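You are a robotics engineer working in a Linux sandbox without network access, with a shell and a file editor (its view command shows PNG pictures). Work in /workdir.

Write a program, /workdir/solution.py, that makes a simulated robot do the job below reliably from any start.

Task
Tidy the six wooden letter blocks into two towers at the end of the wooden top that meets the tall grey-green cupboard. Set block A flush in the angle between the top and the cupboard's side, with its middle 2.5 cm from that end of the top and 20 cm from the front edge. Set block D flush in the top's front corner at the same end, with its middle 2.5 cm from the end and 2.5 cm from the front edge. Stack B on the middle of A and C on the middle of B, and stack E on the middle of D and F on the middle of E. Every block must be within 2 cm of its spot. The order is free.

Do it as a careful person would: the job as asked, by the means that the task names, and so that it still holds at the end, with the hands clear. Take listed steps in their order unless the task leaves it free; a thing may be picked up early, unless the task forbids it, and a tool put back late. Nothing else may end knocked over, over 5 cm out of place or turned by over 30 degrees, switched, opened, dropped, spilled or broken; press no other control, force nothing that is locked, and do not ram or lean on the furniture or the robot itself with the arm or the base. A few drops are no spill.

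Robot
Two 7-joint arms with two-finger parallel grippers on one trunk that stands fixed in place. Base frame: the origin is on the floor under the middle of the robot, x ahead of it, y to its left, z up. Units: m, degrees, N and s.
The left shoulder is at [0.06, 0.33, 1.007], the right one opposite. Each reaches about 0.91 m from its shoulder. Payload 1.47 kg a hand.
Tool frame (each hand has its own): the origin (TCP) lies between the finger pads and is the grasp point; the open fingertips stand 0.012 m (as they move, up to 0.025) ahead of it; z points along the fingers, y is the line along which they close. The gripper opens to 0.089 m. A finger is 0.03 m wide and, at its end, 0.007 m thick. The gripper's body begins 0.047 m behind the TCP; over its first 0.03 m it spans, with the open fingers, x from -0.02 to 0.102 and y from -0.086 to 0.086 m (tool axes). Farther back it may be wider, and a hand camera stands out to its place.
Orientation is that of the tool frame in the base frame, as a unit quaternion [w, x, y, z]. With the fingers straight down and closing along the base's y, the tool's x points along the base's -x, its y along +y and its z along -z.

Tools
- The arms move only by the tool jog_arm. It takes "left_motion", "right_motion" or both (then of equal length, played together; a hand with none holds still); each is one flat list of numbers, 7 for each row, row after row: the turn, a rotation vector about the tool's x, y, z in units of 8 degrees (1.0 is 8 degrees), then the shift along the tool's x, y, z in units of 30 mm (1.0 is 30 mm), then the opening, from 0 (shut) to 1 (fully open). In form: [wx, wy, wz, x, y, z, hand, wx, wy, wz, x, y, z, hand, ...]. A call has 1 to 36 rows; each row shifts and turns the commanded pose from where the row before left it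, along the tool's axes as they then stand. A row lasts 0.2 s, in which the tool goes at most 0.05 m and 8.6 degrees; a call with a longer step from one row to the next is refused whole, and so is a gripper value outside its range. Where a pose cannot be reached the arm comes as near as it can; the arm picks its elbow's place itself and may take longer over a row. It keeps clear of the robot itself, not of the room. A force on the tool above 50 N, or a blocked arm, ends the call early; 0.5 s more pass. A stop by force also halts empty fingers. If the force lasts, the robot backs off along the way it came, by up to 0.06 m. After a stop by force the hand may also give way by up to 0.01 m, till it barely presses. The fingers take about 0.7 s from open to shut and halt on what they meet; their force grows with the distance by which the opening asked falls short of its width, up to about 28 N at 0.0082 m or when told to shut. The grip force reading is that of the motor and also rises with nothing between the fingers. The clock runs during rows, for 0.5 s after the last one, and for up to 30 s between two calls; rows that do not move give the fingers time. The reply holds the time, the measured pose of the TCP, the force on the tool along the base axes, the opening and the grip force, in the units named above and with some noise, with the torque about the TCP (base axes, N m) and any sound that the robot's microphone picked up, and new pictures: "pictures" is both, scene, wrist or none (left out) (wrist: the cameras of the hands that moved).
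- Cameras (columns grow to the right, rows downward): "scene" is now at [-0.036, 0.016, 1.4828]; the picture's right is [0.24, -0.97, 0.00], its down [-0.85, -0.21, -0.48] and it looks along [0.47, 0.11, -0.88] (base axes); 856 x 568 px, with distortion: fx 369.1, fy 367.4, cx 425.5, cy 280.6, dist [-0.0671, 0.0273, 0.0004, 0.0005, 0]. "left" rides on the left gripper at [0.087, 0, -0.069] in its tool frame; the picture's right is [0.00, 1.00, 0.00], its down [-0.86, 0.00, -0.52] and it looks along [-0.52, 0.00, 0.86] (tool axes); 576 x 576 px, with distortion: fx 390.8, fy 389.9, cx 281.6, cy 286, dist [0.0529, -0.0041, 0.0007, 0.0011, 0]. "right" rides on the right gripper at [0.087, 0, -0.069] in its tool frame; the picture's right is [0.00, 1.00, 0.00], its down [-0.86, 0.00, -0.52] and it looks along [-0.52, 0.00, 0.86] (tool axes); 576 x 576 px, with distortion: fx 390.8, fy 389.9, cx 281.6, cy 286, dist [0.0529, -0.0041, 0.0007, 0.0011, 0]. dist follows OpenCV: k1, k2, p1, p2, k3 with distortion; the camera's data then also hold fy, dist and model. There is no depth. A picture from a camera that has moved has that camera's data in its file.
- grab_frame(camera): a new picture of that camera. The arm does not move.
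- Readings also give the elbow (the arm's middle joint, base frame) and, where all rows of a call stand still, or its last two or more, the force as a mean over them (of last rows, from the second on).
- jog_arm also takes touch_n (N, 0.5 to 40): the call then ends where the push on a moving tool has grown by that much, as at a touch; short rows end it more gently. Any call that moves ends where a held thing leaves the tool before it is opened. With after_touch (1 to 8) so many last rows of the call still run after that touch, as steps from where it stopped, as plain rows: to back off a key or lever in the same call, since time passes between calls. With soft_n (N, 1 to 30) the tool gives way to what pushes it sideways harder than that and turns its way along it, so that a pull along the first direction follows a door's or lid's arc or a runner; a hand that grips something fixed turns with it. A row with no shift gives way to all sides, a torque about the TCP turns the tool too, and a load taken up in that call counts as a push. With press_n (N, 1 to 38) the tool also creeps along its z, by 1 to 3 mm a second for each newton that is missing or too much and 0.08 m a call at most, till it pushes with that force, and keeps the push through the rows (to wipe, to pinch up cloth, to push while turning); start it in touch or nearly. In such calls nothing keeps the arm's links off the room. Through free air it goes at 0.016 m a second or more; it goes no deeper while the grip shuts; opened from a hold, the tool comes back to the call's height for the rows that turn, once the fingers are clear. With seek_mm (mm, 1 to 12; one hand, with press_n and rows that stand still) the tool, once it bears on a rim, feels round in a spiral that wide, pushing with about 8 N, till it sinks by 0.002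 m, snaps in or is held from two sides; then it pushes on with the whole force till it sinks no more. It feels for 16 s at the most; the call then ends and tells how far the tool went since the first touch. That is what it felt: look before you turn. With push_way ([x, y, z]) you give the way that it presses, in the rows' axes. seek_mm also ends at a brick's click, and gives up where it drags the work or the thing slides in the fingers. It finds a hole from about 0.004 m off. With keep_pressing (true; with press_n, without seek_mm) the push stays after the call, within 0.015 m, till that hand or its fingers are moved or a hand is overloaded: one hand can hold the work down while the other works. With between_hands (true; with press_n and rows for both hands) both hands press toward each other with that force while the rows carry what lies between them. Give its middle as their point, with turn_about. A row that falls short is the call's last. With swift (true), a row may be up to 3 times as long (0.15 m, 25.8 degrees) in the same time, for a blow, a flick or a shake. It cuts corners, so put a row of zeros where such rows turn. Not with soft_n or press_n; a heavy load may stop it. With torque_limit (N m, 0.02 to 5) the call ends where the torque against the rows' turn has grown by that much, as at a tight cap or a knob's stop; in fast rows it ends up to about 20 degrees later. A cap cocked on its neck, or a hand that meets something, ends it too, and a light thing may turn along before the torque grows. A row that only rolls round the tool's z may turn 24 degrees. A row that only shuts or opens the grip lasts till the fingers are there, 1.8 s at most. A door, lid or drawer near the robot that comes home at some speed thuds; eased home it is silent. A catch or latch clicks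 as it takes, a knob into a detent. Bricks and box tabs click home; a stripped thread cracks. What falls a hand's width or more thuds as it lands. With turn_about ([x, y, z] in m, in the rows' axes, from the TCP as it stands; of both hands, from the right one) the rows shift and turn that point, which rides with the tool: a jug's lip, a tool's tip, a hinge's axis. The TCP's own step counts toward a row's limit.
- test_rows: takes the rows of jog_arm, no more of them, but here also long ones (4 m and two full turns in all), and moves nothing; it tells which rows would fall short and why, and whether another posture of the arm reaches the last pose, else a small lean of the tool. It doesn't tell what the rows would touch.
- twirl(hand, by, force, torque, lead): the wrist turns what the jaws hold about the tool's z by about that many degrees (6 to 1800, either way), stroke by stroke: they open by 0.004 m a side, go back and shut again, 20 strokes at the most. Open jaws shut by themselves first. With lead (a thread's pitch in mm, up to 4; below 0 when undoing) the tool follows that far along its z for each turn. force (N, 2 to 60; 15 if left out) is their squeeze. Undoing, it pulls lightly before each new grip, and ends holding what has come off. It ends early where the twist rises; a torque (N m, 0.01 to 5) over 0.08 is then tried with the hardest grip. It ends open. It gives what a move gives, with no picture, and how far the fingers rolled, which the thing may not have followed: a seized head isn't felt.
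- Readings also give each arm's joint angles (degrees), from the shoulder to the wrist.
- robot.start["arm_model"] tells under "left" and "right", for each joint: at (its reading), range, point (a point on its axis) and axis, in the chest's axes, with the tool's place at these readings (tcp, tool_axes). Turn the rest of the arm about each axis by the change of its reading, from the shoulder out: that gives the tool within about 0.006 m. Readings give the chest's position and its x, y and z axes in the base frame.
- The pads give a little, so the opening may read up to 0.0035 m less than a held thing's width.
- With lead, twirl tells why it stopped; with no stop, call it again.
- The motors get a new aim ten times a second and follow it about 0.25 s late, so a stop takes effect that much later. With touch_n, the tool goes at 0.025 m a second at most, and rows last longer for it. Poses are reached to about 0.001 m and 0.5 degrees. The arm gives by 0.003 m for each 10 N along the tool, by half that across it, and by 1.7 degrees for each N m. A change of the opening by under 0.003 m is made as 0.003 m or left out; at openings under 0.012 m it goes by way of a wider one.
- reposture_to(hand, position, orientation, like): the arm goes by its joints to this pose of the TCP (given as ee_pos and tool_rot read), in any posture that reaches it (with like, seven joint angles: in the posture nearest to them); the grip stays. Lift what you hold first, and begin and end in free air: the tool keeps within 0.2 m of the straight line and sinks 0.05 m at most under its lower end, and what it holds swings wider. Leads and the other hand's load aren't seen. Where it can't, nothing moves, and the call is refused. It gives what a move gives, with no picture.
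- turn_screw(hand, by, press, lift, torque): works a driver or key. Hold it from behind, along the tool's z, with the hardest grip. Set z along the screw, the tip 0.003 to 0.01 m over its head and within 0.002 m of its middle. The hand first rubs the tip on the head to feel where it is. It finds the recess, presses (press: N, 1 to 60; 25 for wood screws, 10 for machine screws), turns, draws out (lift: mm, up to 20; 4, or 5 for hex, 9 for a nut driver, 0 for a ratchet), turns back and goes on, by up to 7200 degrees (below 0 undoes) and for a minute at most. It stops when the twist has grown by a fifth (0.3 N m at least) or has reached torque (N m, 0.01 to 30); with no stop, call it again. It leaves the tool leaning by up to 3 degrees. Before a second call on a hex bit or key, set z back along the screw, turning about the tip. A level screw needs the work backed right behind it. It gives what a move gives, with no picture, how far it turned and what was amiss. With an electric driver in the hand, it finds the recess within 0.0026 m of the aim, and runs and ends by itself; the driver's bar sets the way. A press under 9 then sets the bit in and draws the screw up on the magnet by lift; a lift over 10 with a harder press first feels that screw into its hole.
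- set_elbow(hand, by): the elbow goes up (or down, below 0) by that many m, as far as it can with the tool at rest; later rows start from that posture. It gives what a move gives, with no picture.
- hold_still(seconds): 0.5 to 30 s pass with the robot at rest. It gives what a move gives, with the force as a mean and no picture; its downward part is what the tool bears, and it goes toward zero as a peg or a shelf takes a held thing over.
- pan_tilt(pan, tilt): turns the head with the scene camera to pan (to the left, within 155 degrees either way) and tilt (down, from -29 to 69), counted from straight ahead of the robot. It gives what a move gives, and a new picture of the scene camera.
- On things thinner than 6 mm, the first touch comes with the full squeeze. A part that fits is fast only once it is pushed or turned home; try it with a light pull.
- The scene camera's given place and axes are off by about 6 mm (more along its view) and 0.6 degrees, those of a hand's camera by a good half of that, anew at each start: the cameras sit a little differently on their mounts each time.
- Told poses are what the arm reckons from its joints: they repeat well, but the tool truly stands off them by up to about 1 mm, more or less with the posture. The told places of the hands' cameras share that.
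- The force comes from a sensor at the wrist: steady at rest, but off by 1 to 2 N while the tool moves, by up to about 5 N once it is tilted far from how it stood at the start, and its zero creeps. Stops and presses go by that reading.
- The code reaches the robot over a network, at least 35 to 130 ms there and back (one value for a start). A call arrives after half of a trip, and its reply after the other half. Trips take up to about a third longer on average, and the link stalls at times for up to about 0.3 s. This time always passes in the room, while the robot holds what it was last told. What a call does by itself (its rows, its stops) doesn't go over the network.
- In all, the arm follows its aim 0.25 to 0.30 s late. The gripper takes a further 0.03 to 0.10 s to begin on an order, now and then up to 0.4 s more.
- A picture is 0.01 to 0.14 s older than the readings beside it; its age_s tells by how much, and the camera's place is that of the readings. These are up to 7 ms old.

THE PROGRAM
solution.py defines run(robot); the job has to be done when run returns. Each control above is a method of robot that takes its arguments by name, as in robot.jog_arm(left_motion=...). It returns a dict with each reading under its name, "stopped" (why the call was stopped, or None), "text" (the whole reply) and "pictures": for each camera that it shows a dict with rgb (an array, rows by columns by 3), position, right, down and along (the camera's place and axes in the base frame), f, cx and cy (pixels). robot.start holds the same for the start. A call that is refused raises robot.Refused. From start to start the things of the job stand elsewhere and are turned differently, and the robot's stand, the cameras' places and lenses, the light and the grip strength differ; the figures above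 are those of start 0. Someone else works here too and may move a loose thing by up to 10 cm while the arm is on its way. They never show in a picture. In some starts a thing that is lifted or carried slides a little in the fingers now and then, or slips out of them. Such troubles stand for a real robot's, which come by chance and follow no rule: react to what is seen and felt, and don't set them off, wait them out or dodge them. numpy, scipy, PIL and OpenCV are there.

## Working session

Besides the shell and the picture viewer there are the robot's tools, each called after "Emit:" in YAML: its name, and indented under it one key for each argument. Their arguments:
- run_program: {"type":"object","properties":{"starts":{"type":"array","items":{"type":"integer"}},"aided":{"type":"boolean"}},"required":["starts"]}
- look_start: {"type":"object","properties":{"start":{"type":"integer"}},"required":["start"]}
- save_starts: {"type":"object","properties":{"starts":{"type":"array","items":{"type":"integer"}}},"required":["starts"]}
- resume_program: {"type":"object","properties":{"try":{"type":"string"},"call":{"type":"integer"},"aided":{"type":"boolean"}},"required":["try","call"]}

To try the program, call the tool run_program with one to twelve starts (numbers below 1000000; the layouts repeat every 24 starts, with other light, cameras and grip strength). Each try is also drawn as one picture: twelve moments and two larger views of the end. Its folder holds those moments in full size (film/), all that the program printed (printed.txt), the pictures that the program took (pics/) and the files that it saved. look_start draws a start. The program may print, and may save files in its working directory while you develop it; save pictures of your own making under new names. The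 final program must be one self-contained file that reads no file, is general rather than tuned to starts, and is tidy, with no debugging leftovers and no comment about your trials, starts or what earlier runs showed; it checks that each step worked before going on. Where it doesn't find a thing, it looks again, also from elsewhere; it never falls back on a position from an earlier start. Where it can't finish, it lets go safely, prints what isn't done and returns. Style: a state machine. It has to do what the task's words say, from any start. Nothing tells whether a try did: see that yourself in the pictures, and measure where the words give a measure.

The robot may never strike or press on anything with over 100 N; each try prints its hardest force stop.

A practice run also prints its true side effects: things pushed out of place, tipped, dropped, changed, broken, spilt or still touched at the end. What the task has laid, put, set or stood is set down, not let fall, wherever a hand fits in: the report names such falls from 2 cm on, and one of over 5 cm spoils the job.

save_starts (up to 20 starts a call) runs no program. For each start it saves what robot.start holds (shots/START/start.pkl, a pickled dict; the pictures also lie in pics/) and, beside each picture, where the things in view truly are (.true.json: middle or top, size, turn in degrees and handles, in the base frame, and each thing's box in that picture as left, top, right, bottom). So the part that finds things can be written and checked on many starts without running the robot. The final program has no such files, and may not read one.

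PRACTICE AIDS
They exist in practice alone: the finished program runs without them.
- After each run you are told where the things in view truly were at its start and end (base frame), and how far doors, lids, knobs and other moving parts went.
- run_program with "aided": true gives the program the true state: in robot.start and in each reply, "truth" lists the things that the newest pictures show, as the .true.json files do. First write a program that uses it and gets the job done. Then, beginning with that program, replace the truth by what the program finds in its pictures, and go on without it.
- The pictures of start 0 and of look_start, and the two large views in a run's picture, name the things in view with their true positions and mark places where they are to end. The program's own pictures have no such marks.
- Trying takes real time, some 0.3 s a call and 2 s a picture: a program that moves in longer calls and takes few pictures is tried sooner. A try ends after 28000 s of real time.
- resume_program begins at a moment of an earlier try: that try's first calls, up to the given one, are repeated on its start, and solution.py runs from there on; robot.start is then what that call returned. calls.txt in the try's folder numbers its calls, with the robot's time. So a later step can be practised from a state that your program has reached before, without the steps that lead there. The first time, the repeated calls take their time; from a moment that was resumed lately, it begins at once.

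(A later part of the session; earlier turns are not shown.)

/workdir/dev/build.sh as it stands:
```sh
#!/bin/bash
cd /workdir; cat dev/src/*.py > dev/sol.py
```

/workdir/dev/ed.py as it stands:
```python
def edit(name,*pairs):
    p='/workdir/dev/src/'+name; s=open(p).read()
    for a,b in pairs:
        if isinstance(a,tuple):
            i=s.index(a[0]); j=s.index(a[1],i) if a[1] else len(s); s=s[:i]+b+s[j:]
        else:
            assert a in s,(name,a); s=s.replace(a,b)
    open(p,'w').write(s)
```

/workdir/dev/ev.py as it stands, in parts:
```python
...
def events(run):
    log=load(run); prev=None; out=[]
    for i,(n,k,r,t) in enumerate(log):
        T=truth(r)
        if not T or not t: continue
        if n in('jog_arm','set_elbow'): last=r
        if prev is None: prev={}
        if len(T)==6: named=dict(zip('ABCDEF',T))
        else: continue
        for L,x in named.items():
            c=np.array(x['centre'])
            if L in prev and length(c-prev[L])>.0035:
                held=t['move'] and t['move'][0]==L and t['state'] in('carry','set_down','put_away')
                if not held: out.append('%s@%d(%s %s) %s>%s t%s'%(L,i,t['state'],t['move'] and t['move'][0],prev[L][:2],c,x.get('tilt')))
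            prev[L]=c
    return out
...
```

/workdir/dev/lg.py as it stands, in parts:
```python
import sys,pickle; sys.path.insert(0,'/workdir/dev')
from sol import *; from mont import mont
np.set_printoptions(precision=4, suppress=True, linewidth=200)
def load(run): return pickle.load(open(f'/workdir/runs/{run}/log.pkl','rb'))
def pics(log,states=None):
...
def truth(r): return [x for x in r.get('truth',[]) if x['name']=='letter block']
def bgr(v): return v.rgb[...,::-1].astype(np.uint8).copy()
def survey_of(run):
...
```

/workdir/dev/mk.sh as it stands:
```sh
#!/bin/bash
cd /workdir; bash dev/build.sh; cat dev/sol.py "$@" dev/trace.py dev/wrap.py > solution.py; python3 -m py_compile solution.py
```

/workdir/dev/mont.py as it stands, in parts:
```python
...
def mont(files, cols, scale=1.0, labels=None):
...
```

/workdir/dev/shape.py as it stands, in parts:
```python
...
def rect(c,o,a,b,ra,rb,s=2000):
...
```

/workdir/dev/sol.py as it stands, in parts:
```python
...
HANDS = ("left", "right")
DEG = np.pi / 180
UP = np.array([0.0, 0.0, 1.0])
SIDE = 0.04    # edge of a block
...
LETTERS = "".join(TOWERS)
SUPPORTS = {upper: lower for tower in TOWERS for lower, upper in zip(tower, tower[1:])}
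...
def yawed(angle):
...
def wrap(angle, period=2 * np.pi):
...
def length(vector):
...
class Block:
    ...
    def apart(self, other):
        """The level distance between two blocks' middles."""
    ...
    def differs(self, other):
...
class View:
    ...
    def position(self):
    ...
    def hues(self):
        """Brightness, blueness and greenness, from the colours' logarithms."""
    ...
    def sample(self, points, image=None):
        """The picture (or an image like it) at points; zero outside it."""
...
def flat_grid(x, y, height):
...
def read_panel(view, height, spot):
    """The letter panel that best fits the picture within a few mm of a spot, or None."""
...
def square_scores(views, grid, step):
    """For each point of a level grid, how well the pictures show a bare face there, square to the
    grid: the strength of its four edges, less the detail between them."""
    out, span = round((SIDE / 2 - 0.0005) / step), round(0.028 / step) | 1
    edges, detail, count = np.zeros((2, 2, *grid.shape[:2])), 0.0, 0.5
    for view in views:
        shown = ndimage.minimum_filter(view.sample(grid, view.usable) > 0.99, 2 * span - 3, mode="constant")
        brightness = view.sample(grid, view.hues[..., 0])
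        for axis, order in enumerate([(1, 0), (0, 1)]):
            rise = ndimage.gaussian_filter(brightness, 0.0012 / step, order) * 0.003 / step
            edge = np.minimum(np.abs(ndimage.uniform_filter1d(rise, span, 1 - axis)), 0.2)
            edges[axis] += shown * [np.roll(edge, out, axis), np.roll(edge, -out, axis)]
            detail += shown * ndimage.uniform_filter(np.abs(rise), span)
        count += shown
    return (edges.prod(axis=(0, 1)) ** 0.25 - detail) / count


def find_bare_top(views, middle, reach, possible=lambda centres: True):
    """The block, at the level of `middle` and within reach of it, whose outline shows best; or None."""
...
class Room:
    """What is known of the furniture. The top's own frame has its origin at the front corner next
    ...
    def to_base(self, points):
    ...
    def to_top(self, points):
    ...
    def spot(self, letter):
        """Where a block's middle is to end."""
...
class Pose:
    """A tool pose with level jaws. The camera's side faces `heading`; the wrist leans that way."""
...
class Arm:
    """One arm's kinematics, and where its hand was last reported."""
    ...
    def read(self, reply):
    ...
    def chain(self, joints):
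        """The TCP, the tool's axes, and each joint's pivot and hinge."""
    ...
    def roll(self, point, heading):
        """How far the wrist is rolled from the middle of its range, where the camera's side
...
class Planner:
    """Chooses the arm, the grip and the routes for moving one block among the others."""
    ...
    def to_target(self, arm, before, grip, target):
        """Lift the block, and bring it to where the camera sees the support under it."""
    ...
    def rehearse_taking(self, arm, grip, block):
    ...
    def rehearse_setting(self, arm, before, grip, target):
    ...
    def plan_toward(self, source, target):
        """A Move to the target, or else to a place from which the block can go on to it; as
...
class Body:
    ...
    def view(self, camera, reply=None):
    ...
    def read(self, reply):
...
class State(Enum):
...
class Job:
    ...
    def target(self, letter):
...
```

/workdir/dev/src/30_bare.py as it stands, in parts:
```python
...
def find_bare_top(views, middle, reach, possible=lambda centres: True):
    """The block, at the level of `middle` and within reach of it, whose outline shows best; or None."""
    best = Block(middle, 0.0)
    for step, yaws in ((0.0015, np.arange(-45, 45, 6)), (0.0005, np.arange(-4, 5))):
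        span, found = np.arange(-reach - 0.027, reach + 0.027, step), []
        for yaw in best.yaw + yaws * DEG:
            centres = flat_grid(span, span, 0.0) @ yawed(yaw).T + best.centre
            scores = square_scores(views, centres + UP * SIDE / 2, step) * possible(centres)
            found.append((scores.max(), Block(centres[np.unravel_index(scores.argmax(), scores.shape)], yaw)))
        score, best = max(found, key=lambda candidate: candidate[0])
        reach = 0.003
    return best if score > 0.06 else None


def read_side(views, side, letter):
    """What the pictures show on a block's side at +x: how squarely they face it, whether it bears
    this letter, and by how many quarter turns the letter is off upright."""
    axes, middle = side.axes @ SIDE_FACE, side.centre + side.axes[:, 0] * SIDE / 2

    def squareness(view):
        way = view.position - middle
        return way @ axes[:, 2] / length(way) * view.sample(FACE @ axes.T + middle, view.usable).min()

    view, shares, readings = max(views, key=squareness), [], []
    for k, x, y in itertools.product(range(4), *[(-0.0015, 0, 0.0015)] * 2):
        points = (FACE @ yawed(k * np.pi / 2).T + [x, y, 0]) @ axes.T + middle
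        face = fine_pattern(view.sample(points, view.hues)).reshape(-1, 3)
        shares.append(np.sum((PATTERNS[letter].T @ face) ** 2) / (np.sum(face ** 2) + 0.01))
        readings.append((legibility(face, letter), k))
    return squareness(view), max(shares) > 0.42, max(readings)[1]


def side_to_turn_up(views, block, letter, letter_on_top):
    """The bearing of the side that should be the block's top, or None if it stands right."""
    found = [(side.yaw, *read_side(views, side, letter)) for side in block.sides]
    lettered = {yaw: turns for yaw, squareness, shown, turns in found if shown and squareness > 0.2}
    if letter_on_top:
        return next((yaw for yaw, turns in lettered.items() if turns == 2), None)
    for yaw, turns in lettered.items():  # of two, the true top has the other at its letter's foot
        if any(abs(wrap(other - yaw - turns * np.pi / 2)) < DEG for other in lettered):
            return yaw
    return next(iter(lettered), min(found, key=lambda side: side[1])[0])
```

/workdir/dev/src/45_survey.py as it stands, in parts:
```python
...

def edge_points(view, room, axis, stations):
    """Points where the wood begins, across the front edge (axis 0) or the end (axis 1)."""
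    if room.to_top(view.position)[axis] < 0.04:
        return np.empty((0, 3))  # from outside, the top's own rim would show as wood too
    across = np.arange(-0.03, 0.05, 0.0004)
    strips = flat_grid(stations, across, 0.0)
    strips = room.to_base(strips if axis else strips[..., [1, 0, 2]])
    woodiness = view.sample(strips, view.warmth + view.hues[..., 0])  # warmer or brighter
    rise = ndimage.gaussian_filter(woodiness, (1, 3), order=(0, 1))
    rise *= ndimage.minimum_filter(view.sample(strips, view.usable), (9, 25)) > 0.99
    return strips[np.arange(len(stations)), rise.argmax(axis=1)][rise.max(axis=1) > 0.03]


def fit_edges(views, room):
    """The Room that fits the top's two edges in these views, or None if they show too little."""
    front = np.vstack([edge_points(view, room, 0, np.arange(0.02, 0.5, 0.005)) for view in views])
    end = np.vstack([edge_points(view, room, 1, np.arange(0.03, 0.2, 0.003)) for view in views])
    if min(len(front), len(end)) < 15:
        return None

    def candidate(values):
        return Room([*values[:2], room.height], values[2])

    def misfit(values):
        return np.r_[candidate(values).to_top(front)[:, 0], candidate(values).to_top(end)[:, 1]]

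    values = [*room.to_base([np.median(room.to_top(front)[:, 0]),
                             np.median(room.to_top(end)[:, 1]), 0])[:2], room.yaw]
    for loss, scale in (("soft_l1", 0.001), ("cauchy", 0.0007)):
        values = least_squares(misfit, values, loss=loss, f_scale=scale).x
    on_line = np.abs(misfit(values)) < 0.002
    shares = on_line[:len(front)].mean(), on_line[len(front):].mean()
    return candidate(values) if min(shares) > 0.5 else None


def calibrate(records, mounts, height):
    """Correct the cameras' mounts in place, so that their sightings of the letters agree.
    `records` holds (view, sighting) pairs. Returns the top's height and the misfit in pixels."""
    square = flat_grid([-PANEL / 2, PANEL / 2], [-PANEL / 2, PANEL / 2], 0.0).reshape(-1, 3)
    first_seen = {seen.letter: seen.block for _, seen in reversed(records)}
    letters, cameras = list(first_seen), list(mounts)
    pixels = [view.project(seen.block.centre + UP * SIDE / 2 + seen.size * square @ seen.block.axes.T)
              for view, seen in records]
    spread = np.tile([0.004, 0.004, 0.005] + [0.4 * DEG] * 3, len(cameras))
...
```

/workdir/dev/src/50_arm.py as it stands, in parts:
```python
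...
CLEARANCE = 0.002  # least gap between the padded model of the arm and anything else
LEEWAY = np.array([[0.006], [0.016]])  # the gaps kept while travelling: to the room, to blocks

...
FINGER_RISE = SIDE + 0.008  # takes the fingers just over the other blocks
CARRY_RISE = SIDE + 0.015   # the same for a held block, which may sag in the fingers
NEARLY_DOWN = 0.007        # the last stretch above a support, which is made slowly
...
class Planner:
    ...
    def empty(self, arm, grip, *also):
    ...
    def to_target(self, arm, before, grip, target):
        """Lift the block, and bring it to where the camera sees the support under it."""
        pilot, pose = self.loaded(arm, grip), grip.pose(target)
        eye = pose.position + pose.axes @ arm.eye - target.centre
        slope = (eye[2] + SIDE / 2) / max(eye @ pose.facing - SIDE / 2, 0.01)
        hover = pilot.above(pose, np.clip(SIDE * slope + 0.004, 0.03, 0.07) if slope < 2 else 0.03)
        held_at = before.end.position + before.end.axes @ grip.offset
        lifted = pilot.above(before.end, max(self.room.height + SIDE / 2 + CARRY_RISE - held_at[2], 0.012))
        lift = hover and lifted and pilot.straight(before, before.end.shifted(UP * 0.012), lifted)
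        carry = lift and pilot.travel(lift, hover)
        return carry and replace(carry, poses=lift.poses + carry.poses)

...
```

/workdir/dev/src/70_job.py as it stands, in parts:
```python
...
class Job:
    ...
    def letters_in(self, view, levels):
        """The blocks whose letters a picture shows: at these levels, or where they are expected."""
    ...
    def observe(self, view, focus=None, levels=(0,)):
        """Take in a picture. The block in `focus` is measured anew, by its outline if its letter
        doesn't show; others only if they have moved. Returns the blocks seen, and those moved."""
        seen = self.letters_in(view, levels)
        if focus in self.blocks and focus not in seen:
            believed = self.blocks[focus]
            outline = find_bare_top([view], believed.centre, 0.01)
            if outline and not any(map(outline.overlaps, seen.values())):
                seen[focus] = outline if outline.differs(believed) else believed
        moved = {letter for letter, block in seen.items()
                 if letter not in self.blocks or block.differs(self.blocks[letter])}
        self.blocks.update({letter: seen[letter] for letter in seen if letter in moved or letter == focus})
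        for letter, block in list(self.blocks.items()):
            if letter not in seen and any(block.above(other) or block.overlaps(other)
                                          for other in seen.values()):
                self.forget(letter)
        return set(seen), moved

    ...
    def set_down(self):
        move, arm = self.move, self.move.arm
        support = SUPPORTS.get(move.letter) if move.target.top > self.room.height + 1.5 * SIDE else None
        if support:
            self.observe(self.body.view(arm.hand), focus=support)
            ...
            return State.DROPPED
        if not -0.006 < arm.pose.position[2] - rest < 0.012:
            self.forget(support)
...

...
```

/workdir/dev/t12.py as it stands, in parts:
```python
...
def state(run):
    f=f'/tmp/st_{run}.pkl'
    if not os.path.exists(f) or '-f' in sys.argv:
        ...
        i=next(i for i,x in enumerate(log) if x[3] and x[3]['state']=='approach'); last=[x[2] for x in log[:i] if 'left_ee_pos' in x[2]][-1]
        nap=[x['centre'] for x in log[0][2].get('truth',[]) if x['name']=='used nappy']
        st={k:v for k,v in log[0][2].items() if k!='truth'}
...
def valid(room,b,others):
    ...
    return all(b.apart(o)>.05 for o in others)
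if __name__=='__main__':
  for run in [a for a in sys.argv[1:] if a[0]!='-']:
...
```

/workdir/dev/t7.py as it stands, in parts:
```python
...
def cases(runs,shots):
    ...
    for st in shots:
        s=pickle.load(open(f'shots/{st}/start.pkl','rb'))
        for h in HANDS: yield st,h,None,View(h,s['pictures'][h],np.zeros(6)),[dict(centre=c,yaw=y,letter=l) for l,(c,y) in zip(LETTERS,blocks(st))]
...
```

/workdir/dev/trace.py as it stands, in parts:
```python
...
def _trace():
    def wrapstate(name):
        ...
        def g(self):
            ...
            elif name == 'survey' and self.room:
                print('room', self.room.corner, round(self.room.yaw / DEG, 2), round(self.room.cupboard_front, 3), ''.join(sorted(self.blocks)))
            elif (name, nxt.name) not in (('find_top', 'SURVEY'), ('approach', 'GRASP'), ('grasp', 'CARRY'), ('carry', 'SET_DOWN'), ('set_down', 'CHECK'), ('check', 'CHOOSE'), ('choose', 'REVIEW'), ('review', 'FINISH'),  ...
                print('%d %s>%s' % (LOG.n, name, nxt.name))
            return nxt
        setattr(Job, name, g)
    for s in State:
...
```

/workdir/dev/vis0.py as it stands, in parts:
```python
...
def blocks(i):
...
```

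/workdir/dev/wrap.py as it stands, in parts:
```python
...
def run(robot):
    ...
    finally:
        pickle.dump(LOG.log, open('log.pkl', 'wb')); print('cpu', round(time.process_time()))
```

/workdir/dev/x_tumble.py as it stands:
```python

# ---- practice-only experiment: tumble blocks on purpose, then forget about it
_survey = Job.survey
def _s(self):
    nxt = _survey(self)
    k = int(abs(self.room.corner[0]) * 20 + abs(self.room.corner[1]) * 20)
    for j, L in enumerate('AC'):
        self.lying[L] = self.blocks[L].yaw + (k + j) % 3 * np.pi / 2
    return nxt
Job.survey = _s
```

```bash
cd /workdir; cat > /tmp/e.py <<'E'
import sys; sys.path.insert(0,'/workdir/dev')
from ed import edit
edit('45_survey.py',
(('def edge_points(','def calibrate('),'''def edge_points(view, room, axis, stations):
    """Points where the wood begins, across the front edge (axis 0) or the end (axis 1). A fourth
    column holds each point's likely error, which grows as the view gets far and flat."""
    if room.to_top(view.position)[axis] < 0.04:
        return np.empty((0, 4))  # from outside, the top's own rim would show as wood too
    strips = flat_grid(stations, np.arange(-0.045, 0.05, 0.0004), 0.0)
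    strips = room.to_base(strips if axis else strips[..., [1, 0, 2]])
    woodiness = view.sample(strips, view.warmth + view.hues[..., 0])  # warmer or brighter
    rise = ndimage.gaussian_filter(woodiness, (1, 3), order=(0, 1))
    rise *= ndimage.minimum_filter(view.sample(strips, view.usable), (9, 25)) > 0.99
    points = strips[np.arange(len(stations)), rise.argmax(axis=1)][rise.max(axis=1) > 0.03]
    errors = 0.0003 + 0.003 * length(points - view.position) ** 2 / (view.position[2] - room.height)
    return np.column_stack([points, errors])


def fit_edges(views, room):
    """The Room that fits the top's two edges in these views, or None if they show too little."""
    front = np.vstack([edge_points(view, room, 0, np.arange(0.02, 0.5, 0.005)) for view in views])
    end = np.vstack([edge_points(view, room, 1, np.arange(0.03, 0.2, 0.003)) for view in views])
    if min(len(front), len(end)) < 15:
        return None

    def candidate(values):
        return Room([*values[:2], room.height], values[2])

    def misfit(values):
        return np.concatenate([candidate(values).to_top(points[:, :3])[:, axis] / points[:, 3]
                               for axis, points in enumerate((front, end))])

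    values = [*room.corner[:2], room.yaw]
    for loss in ("soft_l1", "cauchy"):
        values = least_squares(misfit, values, loss=loss, f_scale=0.7).x
    on_line = np.abs(misfit(values)) < 2
    shares = on_line[:len(front)].mean(), on_line[len(front):].mean()
    return candidate(values) if min(shares) > 0.5 else None


'''))
edit('50_arm.py',('[[0.006], [0.016]]','[[0.006], [0.03]]'),
('CARRY_RISE = SIDE + 0.015   # the same for a held block, which may sag in the fingers','CARRY_RISE = SIDE + 0.028   # the same for a held block, which may slide down in the fingers'),
('np.clip(SIDE * slope + 0.004, 0.03, 0.07) if slope < 2 else 0.03','np.clip(SIDE * slope + 0.004, 0.035, 0.07) if slope < 2 else 0.035'))
edit('70_job.py',('- rest < 0.012:','- rest < 0.03:'))
E
python3 /tmp/e.py; bash dev/build.sh; cat > dev/t14.py <<'E'
import sys; sys.path.insert(0,'/workdir/dev')
from lg import *
for run in sys.argv[1:]:
    over,V,room,B=survey_of(run); V=V[:13]; e=fit_edges(V,room)
    nap=np.array([x['centre'] for x in load(run)[0][2]['truth'] if x['name']=='used nappy'][0])
    true=nap[:2]-[.46,.4]+[.356,-.173]
    sh=[]
    for ax,st in ((0,np.arange(.02,.5,.005)),(1,np.arange(.03,.2,.003))):
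        P=[edge_points(v,room,ax,st) for v in V]; Q=np.vstack(P); sh.append((len(Q),round(np.mean(np.abs((e or room).to_top(Q[:,:3])[:,ax]/Q[:,3])<2),2)))
    print(run,'rough',((room.corner[:2]-true)*1000).round(),'fit',e and (((e.corner[:2]-true)*1000).round(1),round(e.yaw/DEG,2)),np.array(sh).ravel(),[(len(p),round(1000*np.median((e or room).to_top(p[:,:3])[:,1]),1).item()) for p in P if len(p)])
E
OMP_NUM_THREADS=1 python3 dev/t14.py 008_start0 008_start2 009_start1 009_start3 009_start4 009_start5 010_start6 010_start17
```

```text
008_start0 rough [-12.  -3.] fit (array([-0.8, -0.4]), np.float64(-0.14)) [304.     0.89 127.     1.  ] [(57, 1.6), (44, -0.4), (26, -2.8)]
008_start2 rough [-8.  1.] fit (array([-0. , -0.9]), np.float64(-0.08)) [344.     0.99 100.     1.  ] [(28, 1.1), (28, -0.2), (44, -0.6)]
009_start1 rough [-14.   5.] fit (array([-1.1, -0.9]), np.float64(-0.12)) [483.     0.99 121.     1.  ] [(57, 2.2), (44, -0.3), (20, -1.2)]
009_start3 rough [-12.  -3.] fit (array([-0.3,  0. ]), np.float64(-0.07)) [553.     0.99 102.     1.  ] [(9, 1.0), (22, 0.2), (30, -0.4), (41, 1.4)]
009_start4 rough [-4. 17.] fit (array([0.1, 0.8]), np.float64(-0.05)) [339.     0.91  71.     1.  ] [(39, -0.3), (32, 3.4)]
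009_start5 rough [-34.   1.] fit (array([ 0.1, -2.2]), np.float64(-0.03)) [526.     0.95  54.     1.  ] [(42, -0.2), (12, 1.1)]
010_start6 rough [-6.  3.] fit (array([0.2, 0.2]), np.float64(0.02)) [470.     0.99  92.     1.  ] [(18, 2.1), (35, -0.3), (39, 1.3)]
010_start17 rough [-6. 23.] fit (array([-1.7,  0.1]), np.float64(-0.27)) [500.     1.    85.     0.96] [(18, 3.1), (36, -0.1), (31, -0.3)]
```

```bash
cd /workdir; sed -i 's/np.arange(-0.045, 0.05, 0.0004)/np.arange(-0.05, 0.06, 0.0004)/' dev/src/45_survey.py; bash dev/build.sh; cat > /tmp/a.py <<'E'
import sys; sys.path.insert(0,'/workdir/dev')
from lg import *
log=load('010_start6'); ims=[]; rect=[]
for i,t,v,r,last in pics(log,('approach','check')):
    L=t['move'][0]
    if i>125 and L in 'CF':
        c,y=t['blocks'][L] if t['state']=='approach' else t['move'][6:8]
        s=read_panel(v,c[2]+.02,c[:2])
        if s and s.clear: continue
        g=flat_grid(*[np.arange(-.04,.04,.0005)]*2,.02)@yawed(y).T+c
        sc=square_scores([v],g,.0005)
        print(i,t['state'],round(t['move'][2]/DEG),sc.max().round(3),(np.array(np.unravel_index(sc.argmax(),sc.shape))-80)/2,find_bare_top([v],c,.01) is not None)
        ims.append(cv2.resize(bgr(v),(240,240))); rect.append(cv2.resize(v.sample(g)[...,::-1].astype(np.uint8),(240,240)))
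cv2.imwrite('/tmp/m.png',mont(ims+rect,len(ims)))
E
OMP_NUM_THREADS=1 python3 /tmp/a.py
```

```text
138 check 33 0.074 [-2.5  1. ] True
148 approach 33 0.065 [0.  1.5] True
222 approach 33 0.036 [-1. -1.] False
240 approach 40 0.04 [-2.5 -0.5] False
258 approach 0 0.11 [ 1.  -0.5] True
260 approach 33 0.015 [1. 0.] False
278 approach 0 0.12 [0. 1.] True
287 check 0 0.096 [ 2. -1.] True
298 approach 33 0.09 [-2.5  1.5] True
```

View /tmp/m.png

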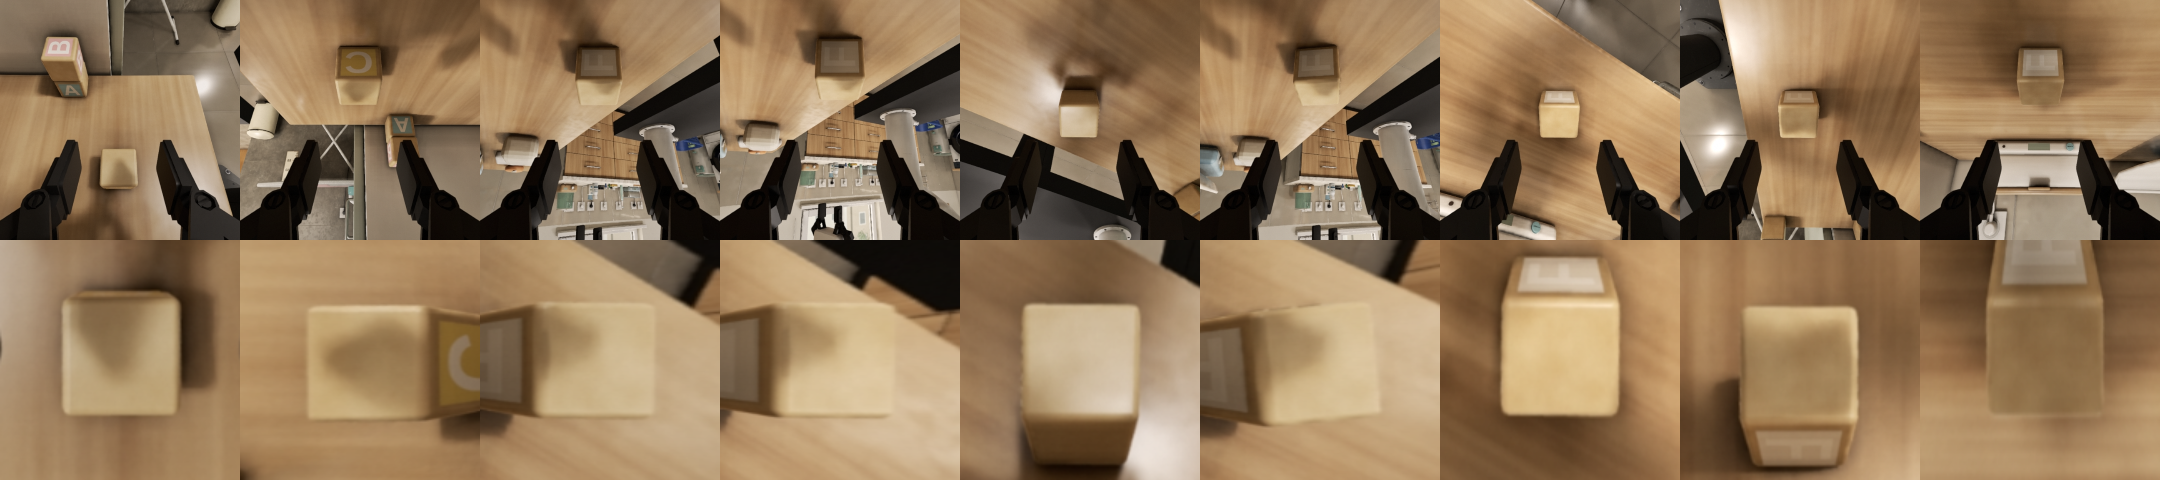

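```bash
cd /workdir; cat > /tmp/e.py <<'E'
import sys; sys.path.insert(0,'/workdir/dev')
from ed import edit
edit('30_bare.py',
(('''        brightness = view.sample(grid''','''        count += shown'''),'''        hues = view.sample(grid, view.hues) * np.float32([1, 1.5, 3])
        for axis, order in enumerate([(1, 0, 0), (0, 1, 0)]):
            rise = ndimage.gaussian_filter(hues, (0.0012 / step, 0.0012 / step, 0), order) * 0.003 / step
            edge = length(ndimage.uniform_filter1d(rise, span, 1 - axis))
            edge = edge / np.sqrt(1 + edge / 0.2)
            edges[axis] += shown * [np.roll(edge, out, axis), np.roll(edge, -out, axis)]
            detail += shown * ndimage.uniform_filter(np.abs(rise[..., 0]), span)
'''),('SIDE / 2 - 0.0005','SIDE / 2 - 0.0009'))
E
python3 /tmp/e.py; bash dev/build.sh; cat > dev/t15.py <<'E'
import sys,time; sys.path.insert(0,'/workdir/dev')
from lg import *
import sol
orig=sol.square_scores; last=[0]
def spy(v,g,s):
    r=orig(v,g,s)
    if s<.001: last[0]=max(last[0],r.max())
    return r
sol.square_scores=spy
def f(V,c,reach):
    last[0]=0; b=find_bare_top(V,c,reach); return b,last[0]
for run,lo,hi,c in (('009_start5',121,161,[.595,.296,.8686]),('010_start6',204,278,None),('010_start6',138,148,None),('010_start6',287,298,None)):
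    log=load(run); P=[p for p in pics(log) if lo<=p[0]<=hi]
    if c is None: c=[x['centre'] for x in truth(log[hi][2]) if x['tilt']>45][0][:2]+[.8695]
    c=np.array(c); B,s=f([p[2] for p in P[-9:]],c,.01); print(run,((B.centre-c)*1000).round(1),round(s,3),end=' : ')
    for p in P:
        if p[2].sample(c[None,None]+UP*.02,p[2].usable).min()<1: continue
        b,s=f([p[2]],c,.01); print('%.2f'%s+('(%.0f,%.0f)'%(1000*b.apart(B),wrap(b.yaw-B.yaw,np.pi/2)/DEG) if b else ''),end=' ')
    print()
# false hits: empty places and wrong level
rng=np.random.default_rng(0); S=[]
for run in ('010_start6','009_start4'):
    log=load(run)
    for p in pics(log,('approach','check','set_down')):
        m=p[1]['move']; c=m[4] if p[1]['state']=='approach' else m[6]
        for d in (UP*SIDE,[.045,0,0],[0,.045,0],[-.03,-.03,0]):
            if all(length(np.array(x['centre'])-c-d)>.025 for x in truth(p[3])): S.append(f([p[2]],c+d,.01)[1])
print(len(S),np.percentile(S,[50,90,99,100]))
E
OMP_NUM_THREADS=1 python3 dev/t15.py
```

```text
009_start5 [-1.  -0.6  0. ] 0.145 : 0.15(1,1) 0.00 0.11(1,1) 0.13(1,0) 0.11(0,1) 0.08(1,0) 0.08(1,2) 0.00 0.13(0,1) 0.12(2,1) 
010_start6 [ 0. -0.  0.] 0.22 : 0.19(0,0) 0.12(2,0) 0.18(1,0) 0.18(0,-1) 0.11(2,-1) 0.13(2,-1) 0.19(1,-1) 0.16(1,0) 0.13(1,0) 0.05 0.12(1,0) 0.19(0,0) 0.19(0,-1) 0.10(2,-1) 0.13(1,0) 0.19(1,-1) 0.17(1,0) 0.13(1,0) 0.04 0.12(1,0) 0.19(0,0) 0.19(0,-1) 0.10(1,0) 0.13(2,-1) 0.19(1,0) 0.17(1,-1) 0.13(1,0) 0.16(1,-3) 0.03 0.12(1,0) 0.19(1,0) 0.19(0,-1) 0.10(1,0) 0.13(2,0) 0.19(1,0) 0.17(1,0) 0.13(1,0) 0.19(0,-1) 
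010_start6 [-0.  1.  0.] 0.192 : 0.11(0,1) 0.17(1,0) 0.16(1,1) 0.20(0,-1) 0.16(0,1) 0.06(1,0) 
010_start6 [0.5 1.  0. ] 0.191 : 0.12(1,-1) 0.15(1,0) 0.21(1,-1) 0.14(1,0) 0.17(1,1) 0.07(3,1) 
214 [0.0007 0.0334 0.0777 0.0822]
```

```bash
cd /workdir; cat > /tmp/e.py <<'E'
import sys; sys.path.insert(0,'/workdir/dev')
from ed import edit
edit('30_bare.py',('score > 0.06','score > 0.085'),
('''    return squareness(view), max(shares) > 0.42, max(readings)[1]
''','''    return squareness(view), squareness(view) > 0.2 and max(shares) > 0.42, max(readings)[1]


def recognise(view, block, letter):
    """A block whose top shows no letter, by a side letter or its outline near this place; or None."""
    if any(read_side([view], side, letter)[1] for side in block.sides):
        return block
    outline = find_bare_top([view], block.centre, 0.01)
    return outline if outline is None or outline.differs(block) else block
'''),
('for yaw, squareness, shown, turns in found if shown and squareness > 0.2}','for yaw, _, shown, turns in found if shown}'))
edit('70_job.py',
(('''        """Take in a picture.''','''        moved = {'''),'''        """Take in a picture. The block in `focus` is measured anew, others only if they have
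        moved. Returns the blocks seen, and those that have moved."""
        seen = self.letters_in(view, levels)
        if focus in self.blocks and focus not in seen:
            block = recognise(view, self.blocks[focus], focus)
            if block and not any(map(block.overlaps, seen.values())):
                seen[focus] = block
'''))
E
python3 /tmp/e.py; bash dev/mk.sh dev/x_tumble.py; cat > /tmp/a.py <<'E'
import sys,time; sys.path.insert(0,'/workdir/dev')
from lg import *
n=f=0
for run in ('009_start3','009_start4','010_start6'):
    log=load(run); out=[]
    for i,t,v,r,last in pics(log,('approach','set_down','check')):
        L=t['move'][0]
        if t['state']=='set_down':
            L=SUPPORTS.get(L)
            if not L or t['move'][6][2]<.89: continue
        c,y=t['blocks'][L] if t['state']!='check' else t['move'][6:8]
        s=read_panel(v,c[2]+.02,c[:2]); ok=s and s.clear and s.letter==L
        if not ok: out.append('%d%s%s:%s'%(i,t['state'][0],L,recognise(v,Block(c,y),L) is not None))
        for d in ([.008,0,0],[0,.015,0],[.06,0,0],[0,0,.04]):
            n+=1; b=Block(c+d,y)
            if any(read_side([v],s,L)[1] for s in b.sides): f+=1; out.append('FALSE%d%s'%(i,d))
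    print(run,' '.join(out))
print(n,f)
E
OMP_NUM_THREADS=1 python3 /tmp/a.py
```

```text
009_start3 91aC:True 137sD:False FALSE174[0, 0, 0.04]
009_start4 66aC:True 72aC:True 78aC:True
010_start6 58aA:False 123sA:True 138cC:True 148aC:True 222aF:True 240aF:True 258aF:True 260aF:False 278aF:True 287cF:True 298aF:True
328 1
```

Emit:
run_program:
  starts: [17]
  aided: true

```text
start 17: the program ran to its end; ended at 1285 s after 318 calls; force stops 0; side effects: none; picture: runs/011_start17/film.png
truly, at the start (base frame, m): letter block middle [0.7, 0.23, 0.87], turned 90.0 degrees; letter block middle [0.713, 0.073, 0.87], turned 40.0 degrees; letter block middle [0.592, 0.063, 0.87], turned 22.0 degrees; letter block middle [0.58, 0.23, 0.87], turned 90.0 degrees; letter block middle [0.71, 0.14, 0.87], turned 90.0 degrees; letter block middle [0.59, 0.14, 0.87], turned 90.0 degrees; used nappy middle [0.61, 0.35, 0.877]
truly, at the end (base frame, m): letter block middle [0.698, 0.237, 0.87], turned 0.0 degrees; letter block middle [0.713, 0.073, 0.87], turned 40.0 degrees; letter block middle [0.592, 0.063, 0.87], turned 22.0 degrees; letter block middle [0.529, -0.198, 0.87], turned 86.0 degrees; letter block middle [0.529, -0.198, 0.91], turned 180.0 degrees; letter block middle [0.576, -0.063, 0.87], turned -113.0 degrees; linen cupboard door middle [0.638, -0.484, 1.07], turned to 0.0 degrees (shut 0.0, open 100.0); fresh nappy middle [0.6, 0.53, 0.861]; used nappy middle [0.61, 0.35, 0.877]; bath thermometer power button middle [0.59, 0.695, 0.875], slid to -0.0 (shut 0.0, open 0.002)
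truly, parts that move: bath thermometer power button slides from 0 (shut) to 2 (open) mm: -0 at the start, -0 to -0 on the way, -0 at the end; linen cupboard door turns from 0 (shut) to 100 (open) degrees: 0 at the start, 0 to 0 on the way, 0 at the end; wipes warmer power button slides from 0 (shut) to 2 (open) mm: -0 at the start, -0 to -0 on the way, -0 at the end; wipes warmer lid turns from 0 (shut) to 105 (open) degrees: -0 at the start, -0 to -0 on the way, -0 at the end; baby scale tare button slides from 0 (shut) to 2 (open) mm: -0 at the start, -0 to -0 on the way, -0 at the end; top care drawer slides from 0 (shut) to 376 (open) mm: 0 at the start, 0 to 0 on the way, 0 at the end; cleaning cupboard door turns from 0 (shut) to 100 (open) degrees: 0 at the start, 0 to 0 on the way, 0 at the end
room [ 0.5046 -0.2224  0.8495] -0.24 0.123 ABCDEF
38 A:l l13 h-90>180 [0.697 0.237 0.87 ]
48 choose>INSPECT
56 inspect {'C': 22} 0
58 choose>CHOOSE
58 choose>CHOOSE
58 D:l l40 h-180>176 
69 E:l l13 h90>68 [ 0.605 -0.093  0.87 ]
80 E:r l33 h157>-90 
94 F:r l40 h-90>-106 
96 approach>SEARCH
100 search>CHOOSE
100 F:r l40 h180>-106 
110 set_down>PUT_AWAY
110 put_away>CARRY
117 F:r l40 h179>-106 
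124 set_down>PUT_AWAY
124 put_away>CARRY
131 F:r l13 h89>112 [ 0.575 -0.093  0.87 ]
141 F:r l40 h111>-106 
148 set_down>PUT_AWAY
148 put_away>CARRY
155 F:r l13 h89>68 [ 0.575 -0.093  0.87 ]
165 F:r l40 h157>-106 
172 set_down>PUT_AWAY
172 put_away>CARRY
179 F:r l13 h89>68 [ 0.605 -0.093  0.87 ]
189 F:r l40 h157>-106 
196 set_down>PUT_AWAY
196 put_away>CARRY
203 F:r l13 h89>90 [ 0.575 -0.063  0.87 ]
213 F:r l40 h180>-106 
220 set_down>PUT_AWAY
220 put_away>CARRY
227 F:r l13 h89>112 [ 0.575 -0.063  0.87 ]
237 F:r l40 h111>-106 
244 set_down>PUT_AWAY
244 put_away>CARRY
250 choose>SEARCH
279 search>CHOOSE
279 F:r l13 h89>112 [ 0.575 -0.063  0.87 ]
290 F:r l40 h-159>-106 
297 set_down>PUT_AWAY
297 put_away>CARRY
304 F:r l13 h89>68 [ 0.575 -0.063  0.87 ]
314 choose>CHOOSE
Not done: block A, because there is no safe way to move it.
Not done: block B, because the block under it is not in place.
Not done: block C, because the block under it is not in place.
Not done: block F, because it could not be brought to its spot.
cpu 602
```

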